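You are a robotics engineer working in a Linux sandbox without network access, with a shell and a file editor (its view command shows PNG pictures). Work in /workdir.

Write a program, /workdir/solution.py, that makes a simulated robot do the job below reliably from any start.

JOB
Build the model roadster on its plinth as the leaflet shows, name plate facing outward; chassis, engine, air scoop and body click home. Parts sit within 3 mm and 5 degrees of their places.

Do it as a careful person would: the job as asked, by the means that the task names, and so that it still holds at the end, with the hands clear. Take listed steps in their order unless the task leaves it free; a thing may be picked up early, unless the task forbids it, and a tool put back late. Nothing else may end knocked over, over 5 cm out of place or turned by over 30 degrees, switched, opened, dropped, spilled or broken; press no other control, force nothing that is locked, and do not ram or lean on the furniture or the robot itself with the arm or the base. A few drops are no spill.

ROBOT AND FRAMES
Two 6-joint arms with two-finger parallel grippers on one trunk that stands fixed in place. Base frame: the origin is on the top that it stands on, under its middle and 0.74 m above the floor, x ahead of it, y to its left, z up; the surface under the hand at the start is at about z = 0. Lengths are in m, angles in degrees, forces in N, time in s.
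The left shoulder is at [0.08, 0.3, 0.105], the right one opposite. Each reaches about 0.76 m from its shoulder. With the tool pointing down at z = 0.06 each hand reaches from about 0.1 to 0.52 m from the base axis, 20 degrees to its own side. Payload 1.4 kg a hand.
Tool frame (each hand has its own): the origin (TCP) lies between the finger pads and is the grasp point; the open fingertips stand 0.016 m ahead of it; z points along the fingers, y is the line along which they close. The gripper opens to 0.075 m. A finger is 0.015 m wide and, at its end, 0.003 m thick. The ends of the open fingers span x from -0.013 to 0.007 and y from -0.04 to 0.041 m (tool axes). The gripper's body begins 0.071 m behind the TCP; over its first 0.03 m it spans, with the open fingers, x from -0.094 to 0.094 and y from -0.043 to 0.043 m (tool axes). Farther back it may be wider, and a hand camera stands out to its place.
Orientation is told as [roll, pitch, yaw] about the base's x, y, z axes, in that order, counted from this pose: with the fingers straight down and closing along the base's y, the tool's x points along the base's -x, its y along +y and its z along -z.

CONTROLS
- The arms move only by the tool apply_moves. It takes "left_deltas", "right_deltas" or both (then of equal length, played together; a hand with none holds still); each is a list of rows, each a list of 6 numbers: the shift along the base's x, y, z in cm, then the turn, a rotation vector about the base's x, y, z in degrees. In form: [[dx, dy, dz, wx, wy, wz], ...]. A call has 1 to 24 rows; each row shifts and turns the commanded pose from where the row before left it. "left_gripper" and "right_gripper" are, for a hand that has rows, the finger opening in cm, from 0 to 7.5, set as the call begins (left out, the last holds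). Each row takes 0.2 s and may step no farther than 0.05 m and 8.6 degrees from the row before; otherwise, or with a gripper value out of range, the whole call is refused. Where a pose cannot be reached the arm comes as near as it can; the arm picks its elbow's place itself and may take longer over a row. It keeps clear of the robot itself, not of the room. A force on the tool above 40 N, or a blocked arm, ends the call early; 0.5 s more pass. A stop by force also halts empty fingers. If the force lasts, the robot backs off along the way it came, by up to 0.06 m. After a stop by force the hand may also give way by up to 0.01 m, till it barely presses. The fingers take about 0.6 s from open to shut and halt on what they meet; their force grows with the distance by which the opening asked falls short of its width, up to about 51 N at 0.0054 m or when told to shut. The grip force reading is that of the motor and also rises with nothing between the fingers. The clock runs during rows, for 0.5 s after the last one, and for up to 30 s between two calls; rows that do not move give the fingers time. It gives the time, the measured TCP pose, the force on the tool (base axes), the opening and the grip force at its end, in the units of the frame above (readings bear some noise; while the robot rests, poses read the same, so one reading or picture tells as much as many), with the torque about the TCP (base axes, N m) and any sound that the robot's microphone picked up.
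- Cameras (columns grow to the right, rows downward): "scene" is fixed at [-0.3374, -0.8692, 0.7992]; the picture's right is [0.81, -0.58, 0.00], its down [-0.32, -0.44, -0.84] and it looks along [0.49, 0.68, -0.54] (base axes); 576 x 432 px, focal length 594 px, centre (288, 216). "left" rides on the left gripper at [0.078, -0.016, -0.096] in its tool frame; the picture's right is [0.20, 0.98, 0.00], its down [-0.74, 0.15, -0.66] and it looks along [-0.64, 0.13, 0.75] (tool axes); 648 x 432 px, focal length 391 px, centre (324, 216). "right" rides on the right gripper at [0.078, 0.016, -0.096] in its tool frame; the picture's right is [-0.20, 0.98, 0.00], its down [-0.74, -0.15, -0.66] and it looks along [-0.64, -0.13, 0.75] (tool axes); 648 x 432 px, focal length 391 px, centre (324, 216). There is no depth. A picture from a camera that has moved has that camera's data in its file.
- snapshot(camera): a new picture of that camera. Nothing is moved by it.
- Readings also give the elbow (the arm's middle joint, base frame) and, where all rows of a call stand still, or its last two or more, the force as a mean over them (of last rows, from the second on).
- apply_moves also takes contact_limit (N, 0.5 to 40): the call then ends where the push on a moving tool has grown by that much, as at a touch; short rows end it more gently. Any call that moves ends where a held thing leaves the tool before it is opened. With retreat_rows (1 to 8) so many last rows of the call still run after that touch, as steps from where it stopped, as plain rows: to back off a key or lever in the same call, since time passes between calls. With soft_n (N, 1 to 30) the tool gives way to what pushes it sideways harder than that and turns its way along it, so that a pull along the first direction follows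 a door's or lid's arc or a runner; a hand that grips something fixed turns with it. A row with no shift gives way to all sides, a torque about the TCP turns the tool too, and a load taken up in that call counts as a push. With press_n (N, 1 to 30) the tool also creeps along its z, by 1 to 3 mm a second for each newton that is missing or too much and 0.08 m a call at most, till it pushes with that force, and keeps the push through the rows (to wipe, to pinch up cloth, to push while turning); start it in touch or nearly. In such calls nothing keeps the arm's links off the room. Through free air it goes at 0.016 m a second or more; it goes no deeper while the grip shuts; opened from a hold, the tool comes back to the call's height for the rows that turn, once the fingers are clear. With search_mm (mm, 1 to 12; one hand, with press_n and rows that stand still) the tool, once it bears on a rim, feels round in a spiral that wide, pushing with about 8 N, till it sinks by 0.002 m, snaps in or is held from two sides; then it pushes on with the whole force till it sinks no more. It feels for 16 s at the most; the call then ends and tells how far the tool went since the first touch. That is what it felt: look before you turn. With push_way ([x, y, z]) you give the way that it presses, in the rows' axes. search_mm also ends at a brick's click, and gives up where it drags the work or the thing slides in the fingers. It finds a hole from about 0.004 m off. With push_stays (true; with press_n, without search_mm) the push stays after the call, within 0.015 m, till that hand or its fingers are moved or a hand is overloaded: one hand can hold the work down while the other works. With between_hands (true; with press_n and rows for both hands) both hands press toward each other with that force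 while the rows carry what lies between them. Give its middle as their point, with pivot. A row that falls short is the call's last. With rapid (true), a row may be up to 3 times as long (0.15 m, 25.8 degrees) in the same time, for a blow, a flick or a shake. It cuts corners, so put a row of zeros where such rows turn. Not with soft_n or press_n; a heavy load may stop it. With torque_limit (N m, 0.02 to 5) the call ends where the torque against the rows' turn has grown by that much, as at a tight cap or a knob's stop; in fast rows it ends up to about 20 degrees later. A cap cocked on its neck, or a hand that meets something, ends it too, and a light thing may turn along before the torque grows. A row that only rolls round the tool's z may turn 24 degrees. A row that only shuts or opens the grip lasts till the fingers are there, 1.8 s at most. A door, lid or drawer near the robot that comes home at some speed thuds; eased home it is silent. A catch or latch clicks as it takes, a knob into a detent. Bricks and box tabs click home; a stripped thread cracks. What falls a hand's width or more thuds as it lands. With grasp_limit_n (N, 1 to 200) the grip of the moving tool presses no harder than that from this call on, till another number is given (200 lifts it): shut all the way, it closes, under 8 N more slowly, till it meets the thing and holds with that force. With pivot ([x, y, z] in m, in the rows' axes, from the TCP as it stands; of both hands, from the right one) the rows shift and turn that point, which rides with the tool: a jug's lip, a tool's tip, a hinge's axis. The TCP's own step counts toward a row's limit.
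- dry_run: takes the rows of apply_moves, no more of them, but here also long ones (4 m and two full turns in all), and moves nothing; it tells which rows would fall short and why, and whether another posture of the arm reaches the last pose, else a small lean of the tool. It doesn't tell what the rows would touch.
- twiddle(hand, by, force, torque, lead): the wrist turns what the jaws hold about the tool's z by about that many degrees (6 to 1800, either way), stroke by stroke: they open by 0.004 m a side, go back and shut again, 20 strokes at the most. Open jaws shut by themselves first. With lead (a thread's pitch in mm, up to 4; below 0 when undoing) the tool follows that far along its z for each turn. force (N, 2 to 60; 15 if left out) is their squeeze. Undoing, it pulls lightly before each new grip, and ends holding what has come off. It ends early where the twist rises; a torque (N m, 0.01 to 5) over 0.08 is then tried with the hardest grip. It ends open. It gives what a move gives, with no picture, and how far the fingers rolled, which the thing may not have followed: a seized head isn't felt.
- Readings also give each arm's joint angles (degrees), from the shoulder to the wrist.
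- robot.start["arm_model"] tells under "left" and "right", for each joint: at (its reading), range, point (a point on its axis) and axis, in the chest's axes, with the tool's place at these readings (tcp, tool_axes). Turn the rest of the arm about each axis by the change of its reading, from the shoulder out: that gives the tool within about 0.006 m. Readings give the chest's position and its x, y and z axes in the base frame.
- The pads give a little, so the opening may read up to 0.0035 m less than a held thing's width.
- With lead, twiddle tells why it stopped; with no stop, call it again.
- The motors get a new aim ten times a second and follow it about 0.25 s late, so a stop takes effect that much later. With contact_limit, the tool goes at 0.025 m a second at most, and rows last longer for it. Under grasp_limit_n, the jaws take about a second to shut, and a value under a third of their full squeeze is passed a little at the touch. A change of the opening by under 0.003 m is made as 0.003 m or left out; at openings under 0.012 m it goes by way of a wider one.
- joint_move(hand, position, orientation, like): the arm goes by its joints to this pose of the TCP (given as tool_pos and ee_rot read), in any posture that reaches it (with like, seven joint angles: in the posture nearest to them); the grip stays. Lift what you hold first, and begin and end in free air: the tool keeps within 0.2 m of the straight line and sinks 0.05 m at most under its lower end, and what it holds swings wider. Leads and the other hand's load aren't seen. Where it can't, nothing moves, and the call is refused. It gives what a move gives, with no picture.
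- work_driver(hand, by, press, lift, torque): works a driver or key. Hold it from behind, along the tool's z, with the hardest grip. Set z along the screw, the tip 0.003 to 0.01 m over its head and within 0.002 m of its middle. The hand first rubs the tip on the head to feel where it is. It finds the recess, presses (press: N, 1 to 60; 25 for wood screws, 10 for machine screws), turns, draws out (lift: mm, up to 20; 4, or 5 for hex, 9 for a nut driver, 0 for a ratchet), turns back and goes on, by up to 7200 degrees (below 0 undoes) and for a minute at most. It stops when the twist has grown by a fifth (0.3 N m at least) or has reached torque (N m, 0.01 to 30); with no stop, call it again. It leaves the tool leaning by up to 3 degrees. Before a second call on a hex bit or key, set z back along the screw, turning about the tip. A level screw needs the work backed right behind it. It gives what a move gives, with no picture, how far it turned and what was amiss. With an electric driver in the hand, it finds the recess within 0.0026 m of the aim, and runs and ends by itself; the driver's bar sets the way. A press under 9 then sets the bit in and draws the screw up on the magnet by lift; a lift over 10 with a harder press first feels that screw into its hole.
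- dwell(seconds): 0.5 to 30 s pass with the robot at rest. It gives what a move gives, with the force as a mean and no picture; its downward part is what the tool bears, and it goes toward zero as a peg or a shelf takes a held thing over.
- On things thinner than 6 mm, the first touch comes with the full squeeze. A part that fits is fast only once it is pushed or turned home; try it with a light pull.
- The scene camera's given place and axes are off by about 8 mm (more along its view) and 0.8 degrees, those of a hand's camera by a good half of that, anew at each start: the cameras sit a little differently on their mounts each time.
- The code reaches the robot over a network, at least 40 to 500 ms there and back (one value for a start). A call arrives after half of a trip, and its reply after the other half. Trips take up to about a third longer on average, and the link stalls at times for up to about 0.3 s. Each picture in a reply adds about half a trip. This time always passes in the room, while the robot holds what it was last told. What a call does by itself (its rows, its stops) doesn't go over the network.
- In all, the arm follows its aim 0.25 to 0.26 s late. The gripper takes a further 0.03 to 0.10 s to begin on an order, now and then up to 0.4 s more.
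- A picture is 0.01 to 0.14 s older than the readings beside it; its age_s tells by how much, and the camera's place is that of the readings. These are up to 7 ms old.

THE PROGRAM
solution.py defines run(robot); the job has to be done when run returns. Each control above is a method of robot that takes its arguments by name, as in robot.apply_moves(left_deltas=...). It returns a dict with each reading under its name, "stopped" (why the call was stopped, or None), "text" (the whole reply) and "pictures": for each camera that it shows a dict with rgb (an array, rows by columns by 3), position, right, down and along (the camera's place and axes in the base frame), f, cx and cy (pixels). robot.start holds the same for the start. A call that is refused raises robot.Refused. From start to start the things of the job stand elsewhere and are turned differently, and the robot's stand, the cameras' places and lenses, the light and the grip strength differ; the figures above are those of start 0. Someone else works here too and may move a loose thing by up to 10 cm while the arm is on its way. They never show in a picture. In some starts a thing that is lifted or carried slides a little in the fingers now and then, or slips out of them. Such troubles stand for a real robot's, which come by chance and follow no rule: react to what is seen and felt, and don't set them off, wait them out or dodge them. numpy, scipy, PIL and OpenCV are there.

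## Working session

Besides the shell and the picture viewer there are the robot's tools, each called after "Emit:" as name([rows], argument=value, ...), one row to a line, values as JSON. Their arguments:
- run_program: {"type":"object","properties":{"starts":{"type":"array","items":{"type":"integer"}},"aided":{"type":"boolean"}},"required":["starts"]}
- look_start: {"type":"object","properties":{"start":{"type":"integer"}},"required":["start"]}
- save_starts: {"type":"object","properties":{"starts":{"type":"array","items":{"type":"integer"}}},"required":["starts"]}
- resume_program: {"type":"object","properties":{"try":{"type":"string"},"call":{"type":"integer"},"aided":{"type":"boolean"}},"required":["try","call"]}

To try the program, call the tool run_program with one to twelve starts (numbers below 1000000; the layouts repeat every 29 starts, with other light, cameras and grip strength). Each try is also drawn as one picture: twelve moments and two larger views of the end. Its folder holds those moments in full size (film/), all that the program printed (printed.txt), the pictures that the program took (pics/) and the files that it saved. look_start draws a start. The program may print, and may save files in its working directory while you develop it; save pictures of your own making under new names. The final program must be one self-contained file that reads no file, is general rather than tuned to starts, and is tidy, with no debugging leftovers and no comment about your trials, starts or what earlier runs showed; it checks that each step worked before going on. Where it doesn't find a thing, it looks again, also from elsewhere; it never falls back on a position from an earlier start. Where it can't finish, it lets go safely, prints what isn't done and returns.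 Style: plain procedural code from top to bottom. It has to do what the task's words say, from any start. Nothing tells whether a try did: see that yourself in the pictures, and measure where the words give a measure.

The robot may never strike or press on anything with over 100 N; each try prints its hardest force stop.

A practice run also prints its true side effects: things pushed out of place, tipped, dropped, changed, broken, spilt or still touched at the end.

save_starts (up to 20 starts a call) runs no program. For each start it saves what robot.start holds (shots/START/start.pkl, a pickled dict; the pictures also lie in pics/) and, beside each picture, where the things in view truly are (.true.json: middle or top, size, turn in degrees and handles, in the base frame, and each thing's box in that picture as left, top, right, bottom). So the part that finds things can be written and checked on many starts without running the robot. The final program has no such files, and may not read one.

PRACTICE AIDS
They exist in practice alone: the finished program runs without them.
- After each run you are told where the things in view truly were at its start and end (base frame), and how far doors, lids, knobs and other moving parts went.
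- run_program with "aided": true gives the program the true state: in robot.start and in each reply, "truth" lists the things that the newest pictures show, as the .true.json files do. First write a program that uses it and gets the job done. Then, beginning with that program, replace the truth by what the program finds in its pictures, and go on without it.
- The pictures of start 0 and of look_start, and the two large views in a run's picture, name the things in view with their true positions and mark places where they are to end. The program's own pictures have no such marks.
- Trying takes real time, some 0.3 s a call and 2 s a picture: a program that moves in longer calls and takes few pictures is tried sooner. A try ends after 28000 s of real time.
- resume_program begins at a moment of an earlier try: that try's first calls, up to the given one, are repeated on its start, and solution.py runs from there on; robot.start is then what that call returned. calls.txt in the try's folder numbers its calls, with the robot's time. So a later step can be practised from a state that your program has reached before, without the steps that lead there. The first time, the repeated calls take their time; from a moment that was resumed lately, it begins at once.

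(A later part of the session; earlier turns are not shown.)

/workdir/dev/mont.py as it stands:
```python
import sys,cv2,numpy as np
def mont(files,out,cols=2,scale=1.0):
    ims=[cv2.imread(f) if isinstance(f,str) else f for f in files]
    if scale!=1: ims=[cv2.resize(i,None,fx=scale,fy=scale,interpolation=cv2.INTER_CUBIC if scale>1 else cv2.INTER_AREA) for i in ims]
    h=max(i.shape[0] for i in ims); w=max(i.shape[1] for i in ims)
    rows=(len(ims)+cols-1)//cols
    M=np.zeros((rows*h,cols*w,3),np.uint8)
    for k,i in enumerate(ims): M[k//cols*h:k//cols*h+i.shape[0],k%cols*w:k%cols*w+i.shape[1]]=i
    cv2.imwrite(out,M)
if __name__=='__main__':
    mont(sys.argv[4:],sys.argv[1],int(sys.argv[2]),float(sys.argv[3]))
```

View /tmp/m.png

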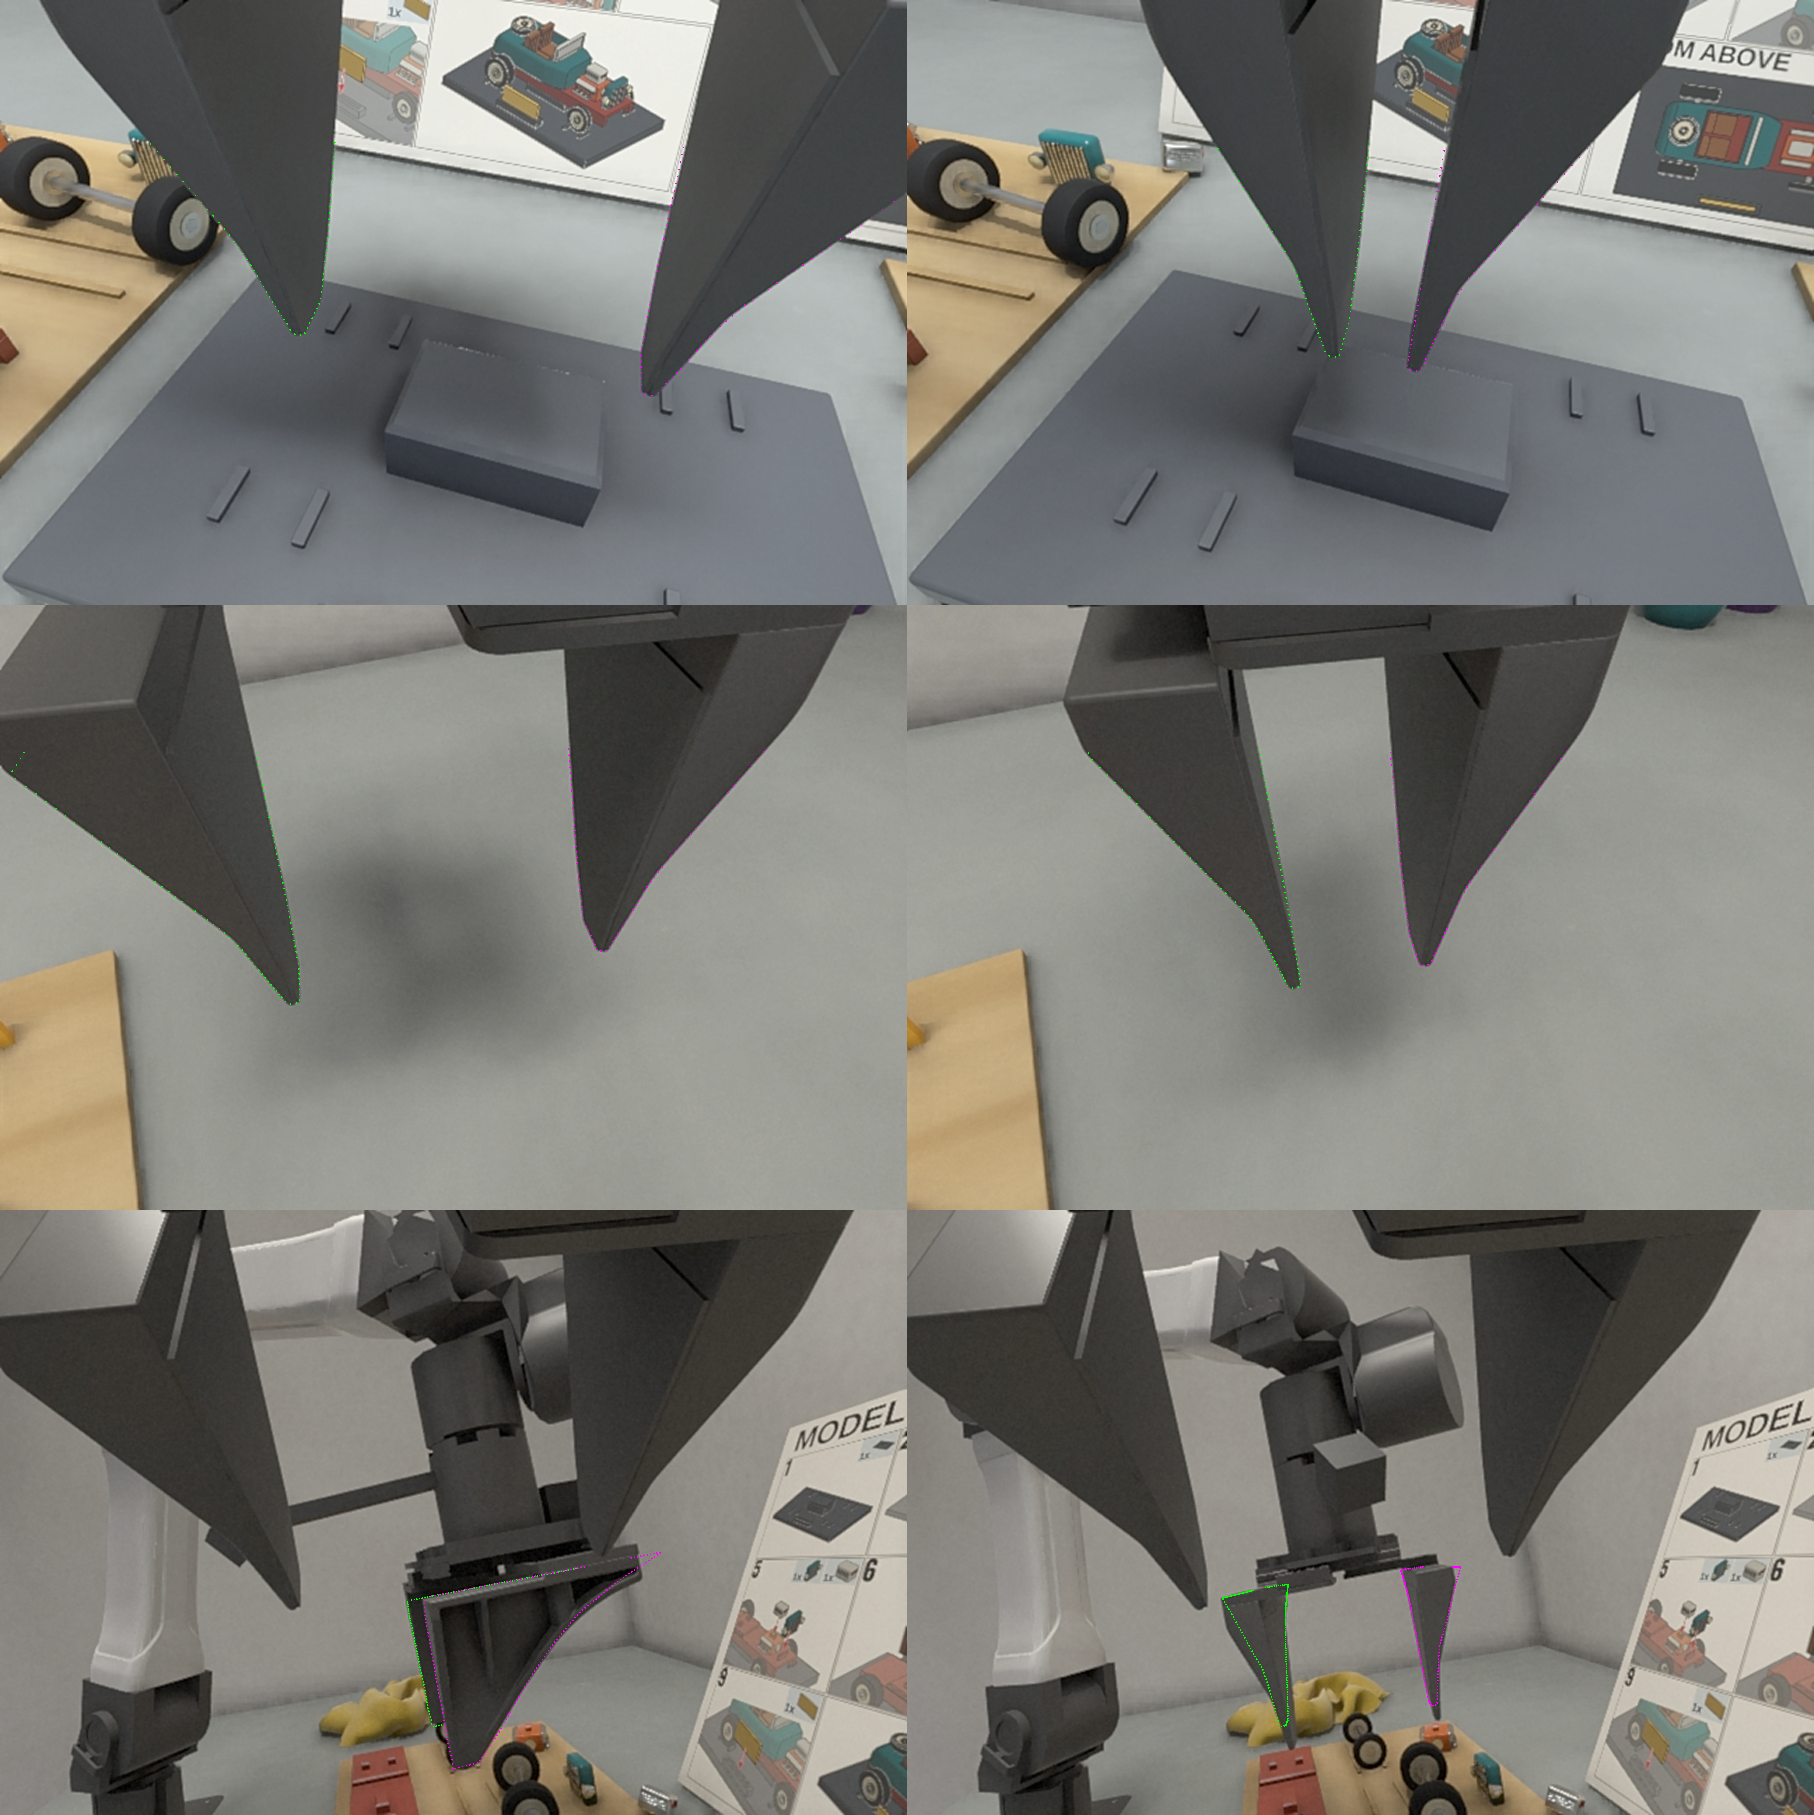

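```bash
cd /workdir; ls -la . src dev runs; cat src/10_geom.py
```

```text
.:
total 40
drwxr-xr-x  8 agent agent 4096 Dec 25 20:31 .
drwxr-xr-x 22 root  root  4096 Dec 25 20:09 ..
drwxr-xr-x  2 agent agent 4096 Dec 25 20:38 dev
drwxr-xr-x  2 agent agent 4096 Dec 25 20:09 pics
drwxr-xr-x  9 agent agent 4096 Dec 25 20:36 runs
drwxr-xr-x 34 agent agent 4096 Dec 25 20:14 shots
-rw-r--r--  1 agent agent 5961 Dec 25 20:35 solution.py
drwxr-xr-x  2 agent agent 4096 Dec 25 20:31 src
drwxr-xr-x  3 agent agent 4096 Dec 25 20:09 start0

dev:
total 108
drwxr-xr-x 2 agent agent  4096 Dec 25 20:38 .
drwxr-xr-x 8 agent agent  4096 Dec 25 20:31 ..
-rw-r--r-- 1 agent agent  5219 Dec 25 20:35 base.py
-rw-r--r-- 1 agent agent  3264 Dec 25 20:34 cal1.py
-rw-r--r-- 1 agent agent   597 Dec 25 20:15 e1.py
-rw-r--r-- 1 agent agent   834 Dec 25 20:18 e2.py
-rw-r--r-- 1 agent agent  1007 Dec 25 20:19 e3.py
-rw-r--r-- 1 agent agent   784 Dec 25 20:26 e4.py
-rw-r--r-- 1 agent agent   742 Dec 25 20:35 e5.py
-rw-r--r-- 1 agent agent   434 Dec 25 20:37 f1.py
-rw-r--r-- 1 agent agent  3748 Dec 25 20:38 f2.py
-rw-r--r-- 1 agent agent   727 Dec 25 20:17 kin0.py
-rw-r--r-- 1 agent agent  3030 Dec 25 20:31 lib.py
-rw-r--r-- 1 agent agent   624 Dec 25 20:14 mont.py
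-rw-r--r-- 1 agent agent   443 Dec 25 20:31 p1.py
-rw-r--r-- 1 agent agent  1459 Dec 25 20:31 p2.py
-rw-r--r-- 1 agent agent   851 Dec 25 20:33 p3.py
-rw-r--r-- 1 agent agent 20334 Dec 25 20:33 plinthviews.pkl
-rw-r--r-- 1 agent agent   166 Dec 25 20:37 q.py
-rw-r--r-- 1 agent agent  2082 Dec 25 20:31 shapefit.py
-rw-r--r-- 1 agent agent   792 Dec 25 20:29 show.py
-rw-r--r-- 1 agent agent   638 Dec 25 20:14 tab.py

runs:
total 36
drwxr-xr-x 9 agent agent 4096 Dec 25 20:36 .
drwxr-xr-x 8 agent agent 4096 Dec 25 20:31 ..
drwxr-xr-x 3 agent agent 4096 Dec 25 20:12 002_start1
drwxr-xr-x 4 agent agent 4096 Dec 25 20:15 004_start22
drwxr-xr-x 4 agent agent 4096 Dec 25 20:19 005_start22
drwxr-xr-x 4 agent agent 4096 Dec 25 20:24 006_start14
drwxr-xr-x 4 agent agent 4096 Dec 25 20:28 007_start18
drwxr-xr-x 4 agent agent 4096 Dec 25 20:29 007_start24
drwxr-xr-x 4 agent agent 4096 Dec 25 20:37 008_start24

src:
total 24
drwxr-xr-x 2 agent agent 4096 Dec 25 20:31 .
drwxr-xr-x 8 agent agent 4096 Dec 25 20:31 ..
-rw-r--r-- 1 agent agent 7807 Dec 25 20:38 10_geom.py
-rw-r--r-- 1 agent agent 6318 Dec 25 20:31 30_fit.py
import cv2
import numpy as np
from scipy.spatial import ConvexHull
from scipy.spatial.transform import Rotation

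MM = 0.001
DEG = np.pi / 180
UP = np.array([0.0, 0.0, 1.0])


# ---------------------------------------------------------------- poses

def unit(v):
    v = np.asarray(v, float)
    return v / np.maximum(np.linalg.norm(v, axis=-1, keepdims=True), 1e-12)


def turn(vector):
    """Rotation matrix of a rotation vector."""
    return cv2.Rodrigues(np.asarray(vector, float))[0]


def turn_of(R):
    """Rotation vector of a rotation matrix."""
    return Rotation.from_matrix(R).as_rotvec()


def rx(a):
    return turn([a, 0, 0])


def ry(a):
    return turn([0, a, 0])


def rz(a):
    return turn([0, 0, a])


def pose(R=np.eye(3), p=(0, 0, 0)):
    T = np.eye(4)
    T[:3, :3], T[:3, 3] = R, p
    return T


def inv(T):
    return pose(T[:3, :3].T, -T[:3, :3].T @ T[:3, 3])


def carry(T, points):
    return np.asarray(points) @ T[:3, :3].T + T[:3, 3]


def shifted(T, by):
    return pose(T[:3, :3], T[:3, 3] + by)


def nudged(T, step):
    """T shifted by step[:3] and turned about its own origin by step[3:], both in the outer frame's axes."""
    return pose(turn(step[3:]) @ T[:3, :3], T[:3, 3] + step[:3])


def between(A, B):
    """The step that nudges A into B."""
    return np.r_[B[:3, 3] - A[:3, 3], turn_of(B[:3, :3] @ A[:3, :3].T)]


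def apart(A, B):
    """Distance and angle between two poses."""
    step = between(A, B)
    return np.linalg.norm(step[:3]), np.linalg.norm(step[3:])


def heading(T):
    return np.arctan2(T[1, 0], T[0, 0])


# ---------------------------------------------------------------- shapes (sizes in mm)

def block(x, y, z, chamfer=0.0):
    """Corners of a box, its top edges chamfered."""
    c = chamfer
    corners = [(a, b, h) for a in x for b in y for h in (z[0], z[1] - c)]
    if c:
        corners += [(a, b, z[1]) for a in (x[0] + c, x[1] - c) for b in (y[0] + c, y[1] - c)]
    return np.array(corners, float)


def rounded(corners, radius):
    """A convex shape grown by a radius all round."""
    ways = unit([(a, b, c) for a in (-1, 0, 1) for b in (-1, 0, 1) for c in (-1, 0, 1) if a or b or c])
    return (np.asarray(corners, float)[:, None] + radius * ways).reshape(-1, 3)


def cushion(x, y, z, radius):
    """A box with all its edges rounded."""
    return rounded(block(*[(a + radius, b - radius) for a, b in (x, y, z)]), radius)


def lathe(profile, axis, at=(0, 0, 0), sides=16):
    """A turned shape; the profile lists (place along the axis, radius)."""
    a = (np.arange(sides) + 0.5) * 2 * np.pi / sides
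    grow = 2 / (1 + np.cos(np.pi / sides))
    rings = [np.c_[np.full(sides, h), grow * r * np.cos(a), grow * r * np.sin(a)] for h, r in profile]
    return np.roll(np.vstack(rings), axis, axis=1) + at


def both(half):
    return (-half, half)


def around(middle, half):
    return (middle - half, middle + half)


def facets(points):
    """Planes of a convex hull, and its edges as (corner, corner, plane, plane)."""
    hull = ConvexHull(points)
    scaled = hull.equations * [1, 1, 1, 50]
    same = (np.abs(scaled[:, None] - scaled).max(2) < 1e-4).argmax(1)
    kept, index = np.unique(same, return_inverse=True)
    edges = [(*np.delete(hull.simplices[i], k), index[i], index[j])
             for i, others in enumerate(hull.neighbors) for k, j in enumerate(others) if index[i] < index[j]]
    return hull.equations[kept], np.array(edges), hull


def depth_in(model, points):
    """How far each point lies outside each piece (negative inside)."""
    return np.maximum.reduceat(points @ model["planes"][:, :3].T + model["planes"][:, 3], model["first"], axis=1)


def build(pieces, spacing=1.0):
    """Model of convex pieces, each (corners, paint, kind); kind is sharp, smooth, hole or mark.

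    It holds the pieces' planes, points along their edges and painted spots on their faces.
    """
    rng = np.random.default_rng(0)
    planes, first, lines, spots = [], [], [], []
    for k, (corners, paint, kind) in enumerate(pieces):
        corners = corners * MM
        eq, edges, hull = facets(corners)
        first.append(sum(map(len, planes)))
        planes.append(eq)
        for a, b, f, g in edges:
            way = corners[b] - corners[a]
            share = np.linalg.norm(way) / (spacing * MM)
            count = max(1, round(share))
            crease = kind != "smooth" and eq[f, :3] @ eq[g, :3] < 0.8
            for t in (np.arange(count) + 0.5) / count:
                lines.append([*(corners[a] + t * way), *unit(way), *eq[f, :3], *eq[g, :3],
                              crease, share / count, k, a, b, t])
        corner = corners[hull.simplices]
        area = np.linalg.norm(np.cross(corner[:, 1] - corner[:, 0], corner[:, 2] - corner[:, 0]), axis=1) / 2
        count = int(area.sum() / (1.6 * spacing * MM) ** 2) + 1
        face = np.searchsorted(np.cumsum(area) / area.sum(), (np.arange(count) + 0.5) / count)
        where = np.einsum("ij,ijk->ik", rng.dirichlet([1, 1, 1], count), corner[face])
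        spots.append(np.c_[where, hull.equations[face, :3] * (-1 if kind == "hole" else 1), np.full(count, k)])
    lines, spots = np.array(lines), np.vstack(spots)
    hole = np.array([kind == "hole" for _, _, kind in pieces])
    model = {"planes": np.vstack(planes).astype(np.float32), "first": np.array(first), "hole": hole,
             "paints": np.array([paint for _, paint, _ in pieces])}

    def exposed(points, piece, slack):
        depth = depth_in(model, points)
        depth[np.arange(len(points)), piece] = 1
        solid, void = depth[:, ~hole].min(1), depth[:, hole].min(1, initial=1)
        return np.where(hole[piece], solid < 0.3 * MM, solid > slack) & (void > slack)

    piece = lines[:, 14].astype(int)
    seamless = np.array([kind == "smooth" for _, _, kind in pieces])[piece]
    lines = lines[exposed(lines[:, :3], piece, np.where(seamless, 0.05 * MM, -0.05 * MM))]
    spots = spots[exposed(spots[:, :3], spots[:, 6].astype(int), 0.02 * MM)]
    corners = np.vstack([c for c, _, kind in pieces if kind != "hole"]) * MM
    middle = (corners.min(0) + corners.max(0)) / 2
    model.update(edge=lines[:, :3], way=lines[:, 3:6], left=lines[:, 6:9], right=lines[:, 9:12],
                 crease=lines[:, 12] > 0, length=lines[:, 13] * spacing * MM, piece=lines[:, 14].astype(int), source=lines[:, 15:],
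                 spot=spots[:, :3], normal=spots[:, 3:6], paint=model["paints"][spots[:, 6].astype(int)],
                 corners=corners[ConvexHull(corners).vertices], middle=middle,
                 radius=np.linalg.norm(corners - middle, axis=1).max())
    return model


def hidden_by(model, T, points, eye):
    """Which points the model at pose T hides from the eye."""
    back = inv(T)
    points, eye = carry(back, points), carry(back, eye)
    way = unit(eye - points)
    near = np.linalg.norm(np.cross(model["middle"] - points, way), axis=1) < model["radius"]
    hidden = np.zeros(len(points), bool)
    if not near.any():
        return hidden
    planes, first, hole = model["planes"], model["first"], model["hole"]
    grown = np.repeat(np.where(hole, 0.15 * MM, -0.12 * MM), np.diff(np.r_[first, len(planes)]))
    height = points[near].astype(np.float32) @ planes[:, :3].T + (planes[:, 3] - grown).astype(np.float32)
    slope = way[near].astype(np.float32) @ planes[:, :3].T
    slope[np.abs(slope) < 1e-7] = 1e-7
    t = -height / slope
    enter = np.maximum(np.maximum.reduceat(np.where(slope < 0, t, -1), first, axis=1), 0)
    leave = np.minimum.reduceat(np.where(slope > 0, t, 9), first, axis=1)
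    blocked = (leave > enter)[:, ~hole]
    for k in np.flatnonzero(hole):
        blocked &= ~((enter[:, [k]] <= enter[:, ~hole]) & (leave[:, [k]] >= leave[:, ~hole]))
    hidden[near] = blocked.any(1)
    return hidden
```

```bash
cd /workdir; cat src/30_fit.py; cat dev/lib.py; cat dev/shapefit.py
```

```text
# ---------------------------------------------------------------- fitting shapes to pictures

def project(picture, points):
    """Pixels and depths of points."""
    local = carry(inv(picture["pose"]), points)
    depth = np.maximum(local[..., 2], 0.01)
    return local[..., :2] / depth[..., None] * picture["f"] + picture["centre"], depth


def sight(picture, pixels):
    """Directions of the rays through pixels."""
    flat = (np.asarray(pixels, float) - picture["centre"]) / picture["f"]
    return unit(np.concatenate([flat, np.ones_like(flat[..., :1])], -1) @ picture["pose"][:3, :3].T)


def on_level(picture, pixels, z):
    """Where the rays through pixels meet the level z."""
    eye, ray = picture["pose"][:3, 3], sight(picture, pixels)
    return eye + ray * ((z - eye[2]) / np.minimum(ray[..., 2], -1e-3))[..., None]


def sample(image, pixels):
    """Image values at pixels given as rows by columns by 2."""
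    pixels = np.asarray(pixels, np.float32)
    return cv2.remap(image, pixels[..., 0], pixels[..., 1], cv2.INTER_LINEAR, borderMode=cv2.BORDER_REPLICATE)


def in_view(picture, points):
    """Which points fall inside the picture and beside the gripper."""
    pixels, depth = project(picture, points)
    rows, columns = picture["free"].shape
    u, v = np.rint(pixels[:, 0].clip(0, columns - 1)).astype(int), np.rint(pixels[:, 1].clip(0, rows - 1)).astype(int)
    return picture["free"][v, u] & (depth > 0.03)


def unhidden(picture, points, things):
    seen = in_view(picture, points)
    for model, T in things:
        index = np.flatnonzero(seen)
        seen[index] = ~hidden_by(model, T, points[index], picture["pose"][:3, 3])
    return seen


def outline(picture, model, T, things, most=900):
    """Indices of the model's edge points that show in the picture."""
    to_eye = unit(carry(inv(T), picture["pose"][:3, 3]) - model["edge"])
    left, right = (to_eye * model["left"]).sum(1), (to_eye * model["right"]).sum(1)
    hollow = model["hole"][model["piece"]]
    shows = (left * right < 0) | model["crease"] & (hollow | (np.minimum(left, right) > 0.05))
    index = np.flatnonzero(shows & (np.abs((to_eye * model["way"]).sum(1)) < 0.97))
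    index = index[in_view(picture, carry(T, model["edge"][index]))]
    index = index[np.linspace(0, len(index) - 1, min(most, len(index))).astype(int)]
    return index[unhidden(picture, carry(T, model["edge"][index]), things)]


def edge_profile(picture, points, ways, reach):
    """Edge strength across each edge point, with the offsets in pixels and the directions across."""
    pixels, _ = project(picture, points)
    along = unit(project(picture, points + ways * MM)[0] - pixels)
    across = np.c_[-along[:, 1], along[:, 0]]
    offsets = np.arange(-reach - 1, reach + 1.1, 0.5)
    grid = pixels[:, None] + offsets[:, None] * across[:, None]
    tone = sum(sample(picture["tone"], grid + s * along[:, None]) for s in (-1.3, 0, 1.3)) / 3
    return np.linalg.norm(tone[:, 2:] - tone[:, :-2], axis=2), offsets[1:-1], across, pixels


def match_edges(picture, points, ways, spread):
    """For each edge point the offset to the picture's edge nearby, and the weight of that match."""
    strength, offsets, across, pixels = edge_profile(picture, points, ways, int(2.5 * spread + 2))
    before, middle, after = strength[:, :-2], strength[:, 1:-1], strength[:, 2:]
    peak = (middle >= before) & (middle > after)
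    place = offsets[1:-1] + 0.25 * (before - after) / np.minimum(before + after - 2 * middle, -1e-6)
    clear = np.maximum(middle - picture["grain"], 0)
    likely = peak * clear / (clear + 4) * np.exp(-0.5 * (np.where(peak, place, 0) / spread) ** 2)
    likely = likely ** 2
    total = likely.sum(1)
    offset = (likely * np.where(peak, place, 0)).sum(1) / np.maximum(total, 1e-9)
    return offset, np.sqrt(likely.max(1)), across, pixels


def pixel_gain(picture, points, across):
    """Pixels moved across an edge for each metre that its point moves."""
    R = picture["pose"][:3, :3]
    local = carry(inv(picture["pose"]), points)
    gain = np.c_[across, -(across * local[:, :2]).sum(1) / local[:, 2]] * picture["f"] / local[:, [2]]
    return gain @ R.T


def belief(shift, angle):
    """Weights that hold a pose to within so many mm and degrees along and about the axes."""
    return np.diag(1 / np.r_[np.broadcast_to(shift, 3) * MM, np.broadcast_to(angle, 3) * DEG] ** 2)


def fit(group, T, pictures, others=(), weights=belief(20, 20), expected=None, spreads=(6, 3, 1.5, 1), most=900):
    """Lay a rigid group of (model, pose within the group) on the edges in the pictures.

    Returns the pose, the share of its edges that were found, and how firmly they hold it.
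    """
    expected = T if expected is None else expected
    found, firmness = 0.0, np.zeros((6, 6))
    for spread in spreads:
        things = [(model, T @ L) for model, L in group] + list(others)
        views = []
        for picture in pictures:
            picked = [(model, L, outline(picture, model, T @ L, things, most)) for model, L in group]
            points = np.vstack([carry(L, model["edge"][i]) for model, L, i in picked])
            ways = np.vstack([model["way"][i] @ L[:3, :3].T for model, L, i in picked])
            if len(points) > 5:
                views.append((picture, points, ways))
        if not views:
            return T, 0.0, firmness
        for _ in range(4):
            firmness, pull, matched = np.zeros((6, 6)), np.zeros(6), []
            for picture, local, ways in views:
                points = carry(T, local)
                offset, weight, across, _ = match_edges(picture, points, ways @ T[:3, :3].T, spread)
                gain = pixel_gain(picture, points, across)
                J = np.c_[gain, np.cross(points - T[:3, 3], gain)]
                matched.append(weight)
                weight = weight / (4 + spread ** 2)
                firmness += J.T @ (J * weight[:, None])
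                pull += J.T @ (weight * offset)
            step = np.linalg.solve(firmness + weights, 1.3 * pull + weights @ between(T, expected))
            T = nudged(T, step)
            found = np.concatenate(matched).mean()
            if np.abs(step[:3]).max() < 0.02 * MM * spread and np.abs(step[3:]).max() < 0.05 * DEG * spread:
                break
    return T, found, firmness
import sys,pickle,glob,os
sys.path.insert(0,'/workdir/dev')
for f in sorted(glob.glob('/workdir/src/*.py')): exec(compile(open(f).read(),f,'exec'))
from mont import mont
np.set_printoptions(precision=3,suppress=True,linewidth=200)
def rundir(run): return sorted(glob.glob(f'/workdir/runs/{run}*'))[0]
def load(run,k): return pickle.load(open(rundir(run)+f'/snap{k:03d}.pkl','rb'))
def nsnap(run): return len(glob.glob(rundir(run)+'/snap*.pkl'))
def mkpic(d,cam=None):
    cam=cam or d['cam'];p=d['pictures'][cam]
    R=Rotation.from_matrix(np.c_[p['right'],p['down'],p['along']]).as_matrix()
    rgb=p['rgb'];tone=cv2.GaussianBlur((np.sqrt(rgb/255.)*255).astype(np.float32),(0,0),0.6)
    free=np.zeros(rgb.shape[:2],bool);free[3:-3,3:-3]=True
    if cam!='scene':
        m=np.zeros(rgb.shape[:2],np.uint8)
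        polys=[[(195,140),(245,160),(275,432),(0,432),(0,380)],[(410,105),(460,110),(648,290),(648,432),(460,432)],[(0,360),(648,360),(648,432),(0,432)]]
        for q in polys: cv2.fillPoly(m,[np.array(q)],1)
        if cam=='left': m=m[:,::-1]
        free&=m==0
    return dict(pose=pose(R,p['position']),f=p['f'],centre=np.array([p['cx']-.5,p['cy']-.5]),rgb=rgb,tone=tone,free=free,grain=1.0,cam=cam,d=d)
def truth(d,name):
    return [t for t in d['truth'] if t['name']==name]
def overlay(pic,things,scale=2,crop=True,pad=15,rot=True,others=(),text=None):
    im=(255*(pic['rgb'][:,:,::-1]/255.)**.7).astype(np.uint8)
    P=[project(pic,carry(T,m['edge'][outline(pic,m,T,list(things)+list(others),3000)]))[0] for m,T in things]
    A=np.vstack(P) if P else np.zeros((0,2))
    x0=y0=0
    if crop and len(A):
        x0,y0=np.maximum(A.min(0)-pad,0).astype(int);x1,y1=(A.max(0)+pad).astype(int);im=im[y0:y1,x0:x1]
    if scale>20: scale=scale/max(im.shape[:2])
    im=cv2.resize(im,None,fx=scale,fy=scale,interpolation=cv2.INTER_CUBIC)
    cols=[(0,255,0),(255,0,255),(0,255,255),(255,255,0),(0,0,255),(255,128,0)]
    for k,p in enumerate(P):
        for u,v in ((p-[x0,y0]+.5)*scale-.5): cv2.circle(im,(int(round(u*16)),int(round(v*16))),10 if scale>2.5 else 4,cols[k%6],-1,cv2.LINE_8 if scale<=2.5 else cv2.LINE_AA,4)
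    if rot and pic['cam']!='scene': im=cv2.rotate(im,cv2.ROTATE_180)
    if text is not None: cv2.putText(im,str(text),(3,15),0,.5,(0,0,0),3);cv2.putText(im,str(text),(3,15),0,.5,(0,255,255))
    return im
def rectify(pic,T,xr,yr,res=6,grid=10):
    # plane z=0 of T, ranges in mm
    xs=np.arange(xr[0],xr[1],1/res);ys=np.arange(yr[1],yr[0],-1/res)
    X,Y=np.meshgrid(xs,ys);P=carry(T,np.stack([X,Y,0*X],-1)*MM)
    im=sample(np.ascontiguousarray(pic['rgb'][:,:,::-1]),project(pic,P)[0]);im=(255*(im/255.)**.7).astype(np.uint8)
    for x in range(int(np.ceil(xr[0]/grid))*grid,int(xr[1]),grid):
        u=int((x-xr[0])*res);im[::4,u]=(0,255,255);cv2.putText(im,str(x),(u+1,10),0,.35,(0,255,0))
    for y in range(int(np.ceil(yr[0]/grid))*grid+grid*(yr[0]%grid==0),int(yr[1]),grid):
        v=int((yr[1]-y)*res);im[v,::4]=(0,255,255);cv2.putText(im,str(y),(1,v-1),0,.35,(0,255,0))
    return im
from lib import *
def shapefit(make,p,free,views,spacing=1,rounds=(2.5,1.5,1.2,1,1,1),prior=1.0,W=belief(10,6),minscore=.35):
    """views: list of dict(pic,T,[others],[T0]); updates p and views in place"""
    p0=dict(p)
    for sp in rounds:
        pcs=make(p);M=build(pcs,spacing);src=M['source'];a=src[:,0].astype(int);b=src[:,1].astype(int);t=src[:,2:]
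        off=np.cumsum([0]+[len(c[0]) for c in pcs])[M['piece']]
        V0=np.vstack([c[0] for c in pcs]);dE=[]
        for k in free:
            q=dict(p);q[k]+=.01;dV=(np.vstack([c[0] for c in make(q)])-V0)/.01*MM
            dE.append(dV[off+a]*(1-t)+dV[off+b]*t)
        dE=np.array(dE);n=len(free)
        H=np.eye(n)/prior**2;g=np.array([p0[k]-p[k] for k in free])/prior**2
        for v in views:
            pic=v['pic'];oth=v.get('others',[])
            v['T'],v['s'],_=fit([(M,np.eye(4))],v['T'],[pic],oth,W,v.setdefault('T0',v['T']),(sp,),2500)
            if v['s']<minscore: continue
            T=v['T'];i=outline(pic,M,T,[(M,T)]+oth,2500);P=carry(T,M['edge'][i])
            o,w,ac,_=match_edges(pic,P,M['way'][i]@T[:3,:3].T,sp);G=pixel_gain(pic,P,ac)
            J=np.c_[G,np.cross(P-T[:3,3],G)];K=np.einsum('kij,ij->ik',dE[:,i],G@T[:3,:3]);w=w/5
            A=J.T@(J*w[:,None])+W;B=J.T@(K*w[:,None]);Ai=np.linalg.inv(A)
            H+=K.T@(K*w[:,None])-B.T@Ai@B;g+=K.T@(w*o)-B.T@Ai@(J.T@(w*o)+W@between(T,v['T0']))
        s=1.3*np.linalg.solve(H,g)
        for k,d in zip(free,s): p[k]+=d
    sd=np.sqrt(np.diag(np.linalg.inv(H)))
    print(' '.join(f'{k}={p[k]:.2f}({e:.2f})' for k,e in zip(free,sd)))
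    print('scores',np.round([v['s'] for v in views],2))
    return build(make(p),spacing)
def coarse(M,T0,pic,others=(),shifts=(0,),W=belief(15,5),sp=(10,6,3,1.5,1)):
    best=None;R=pic['pose'][:3,:3]
    for a in shifts:
      for b in shifts:
        T,s,_=fit([(M,np.eye(4))],shifted(T0,R@[a*MM,b*MM,0]),[pic],others,W,T0,sp,400)
        if best is None or s>best[1]: best=(T,s)
    return best
def true_pose(t,mid):
    R=rz(t['yaw']*DEG);return pose(R,np.array(t['centre'])-R@np.array(mid)*MM)
```

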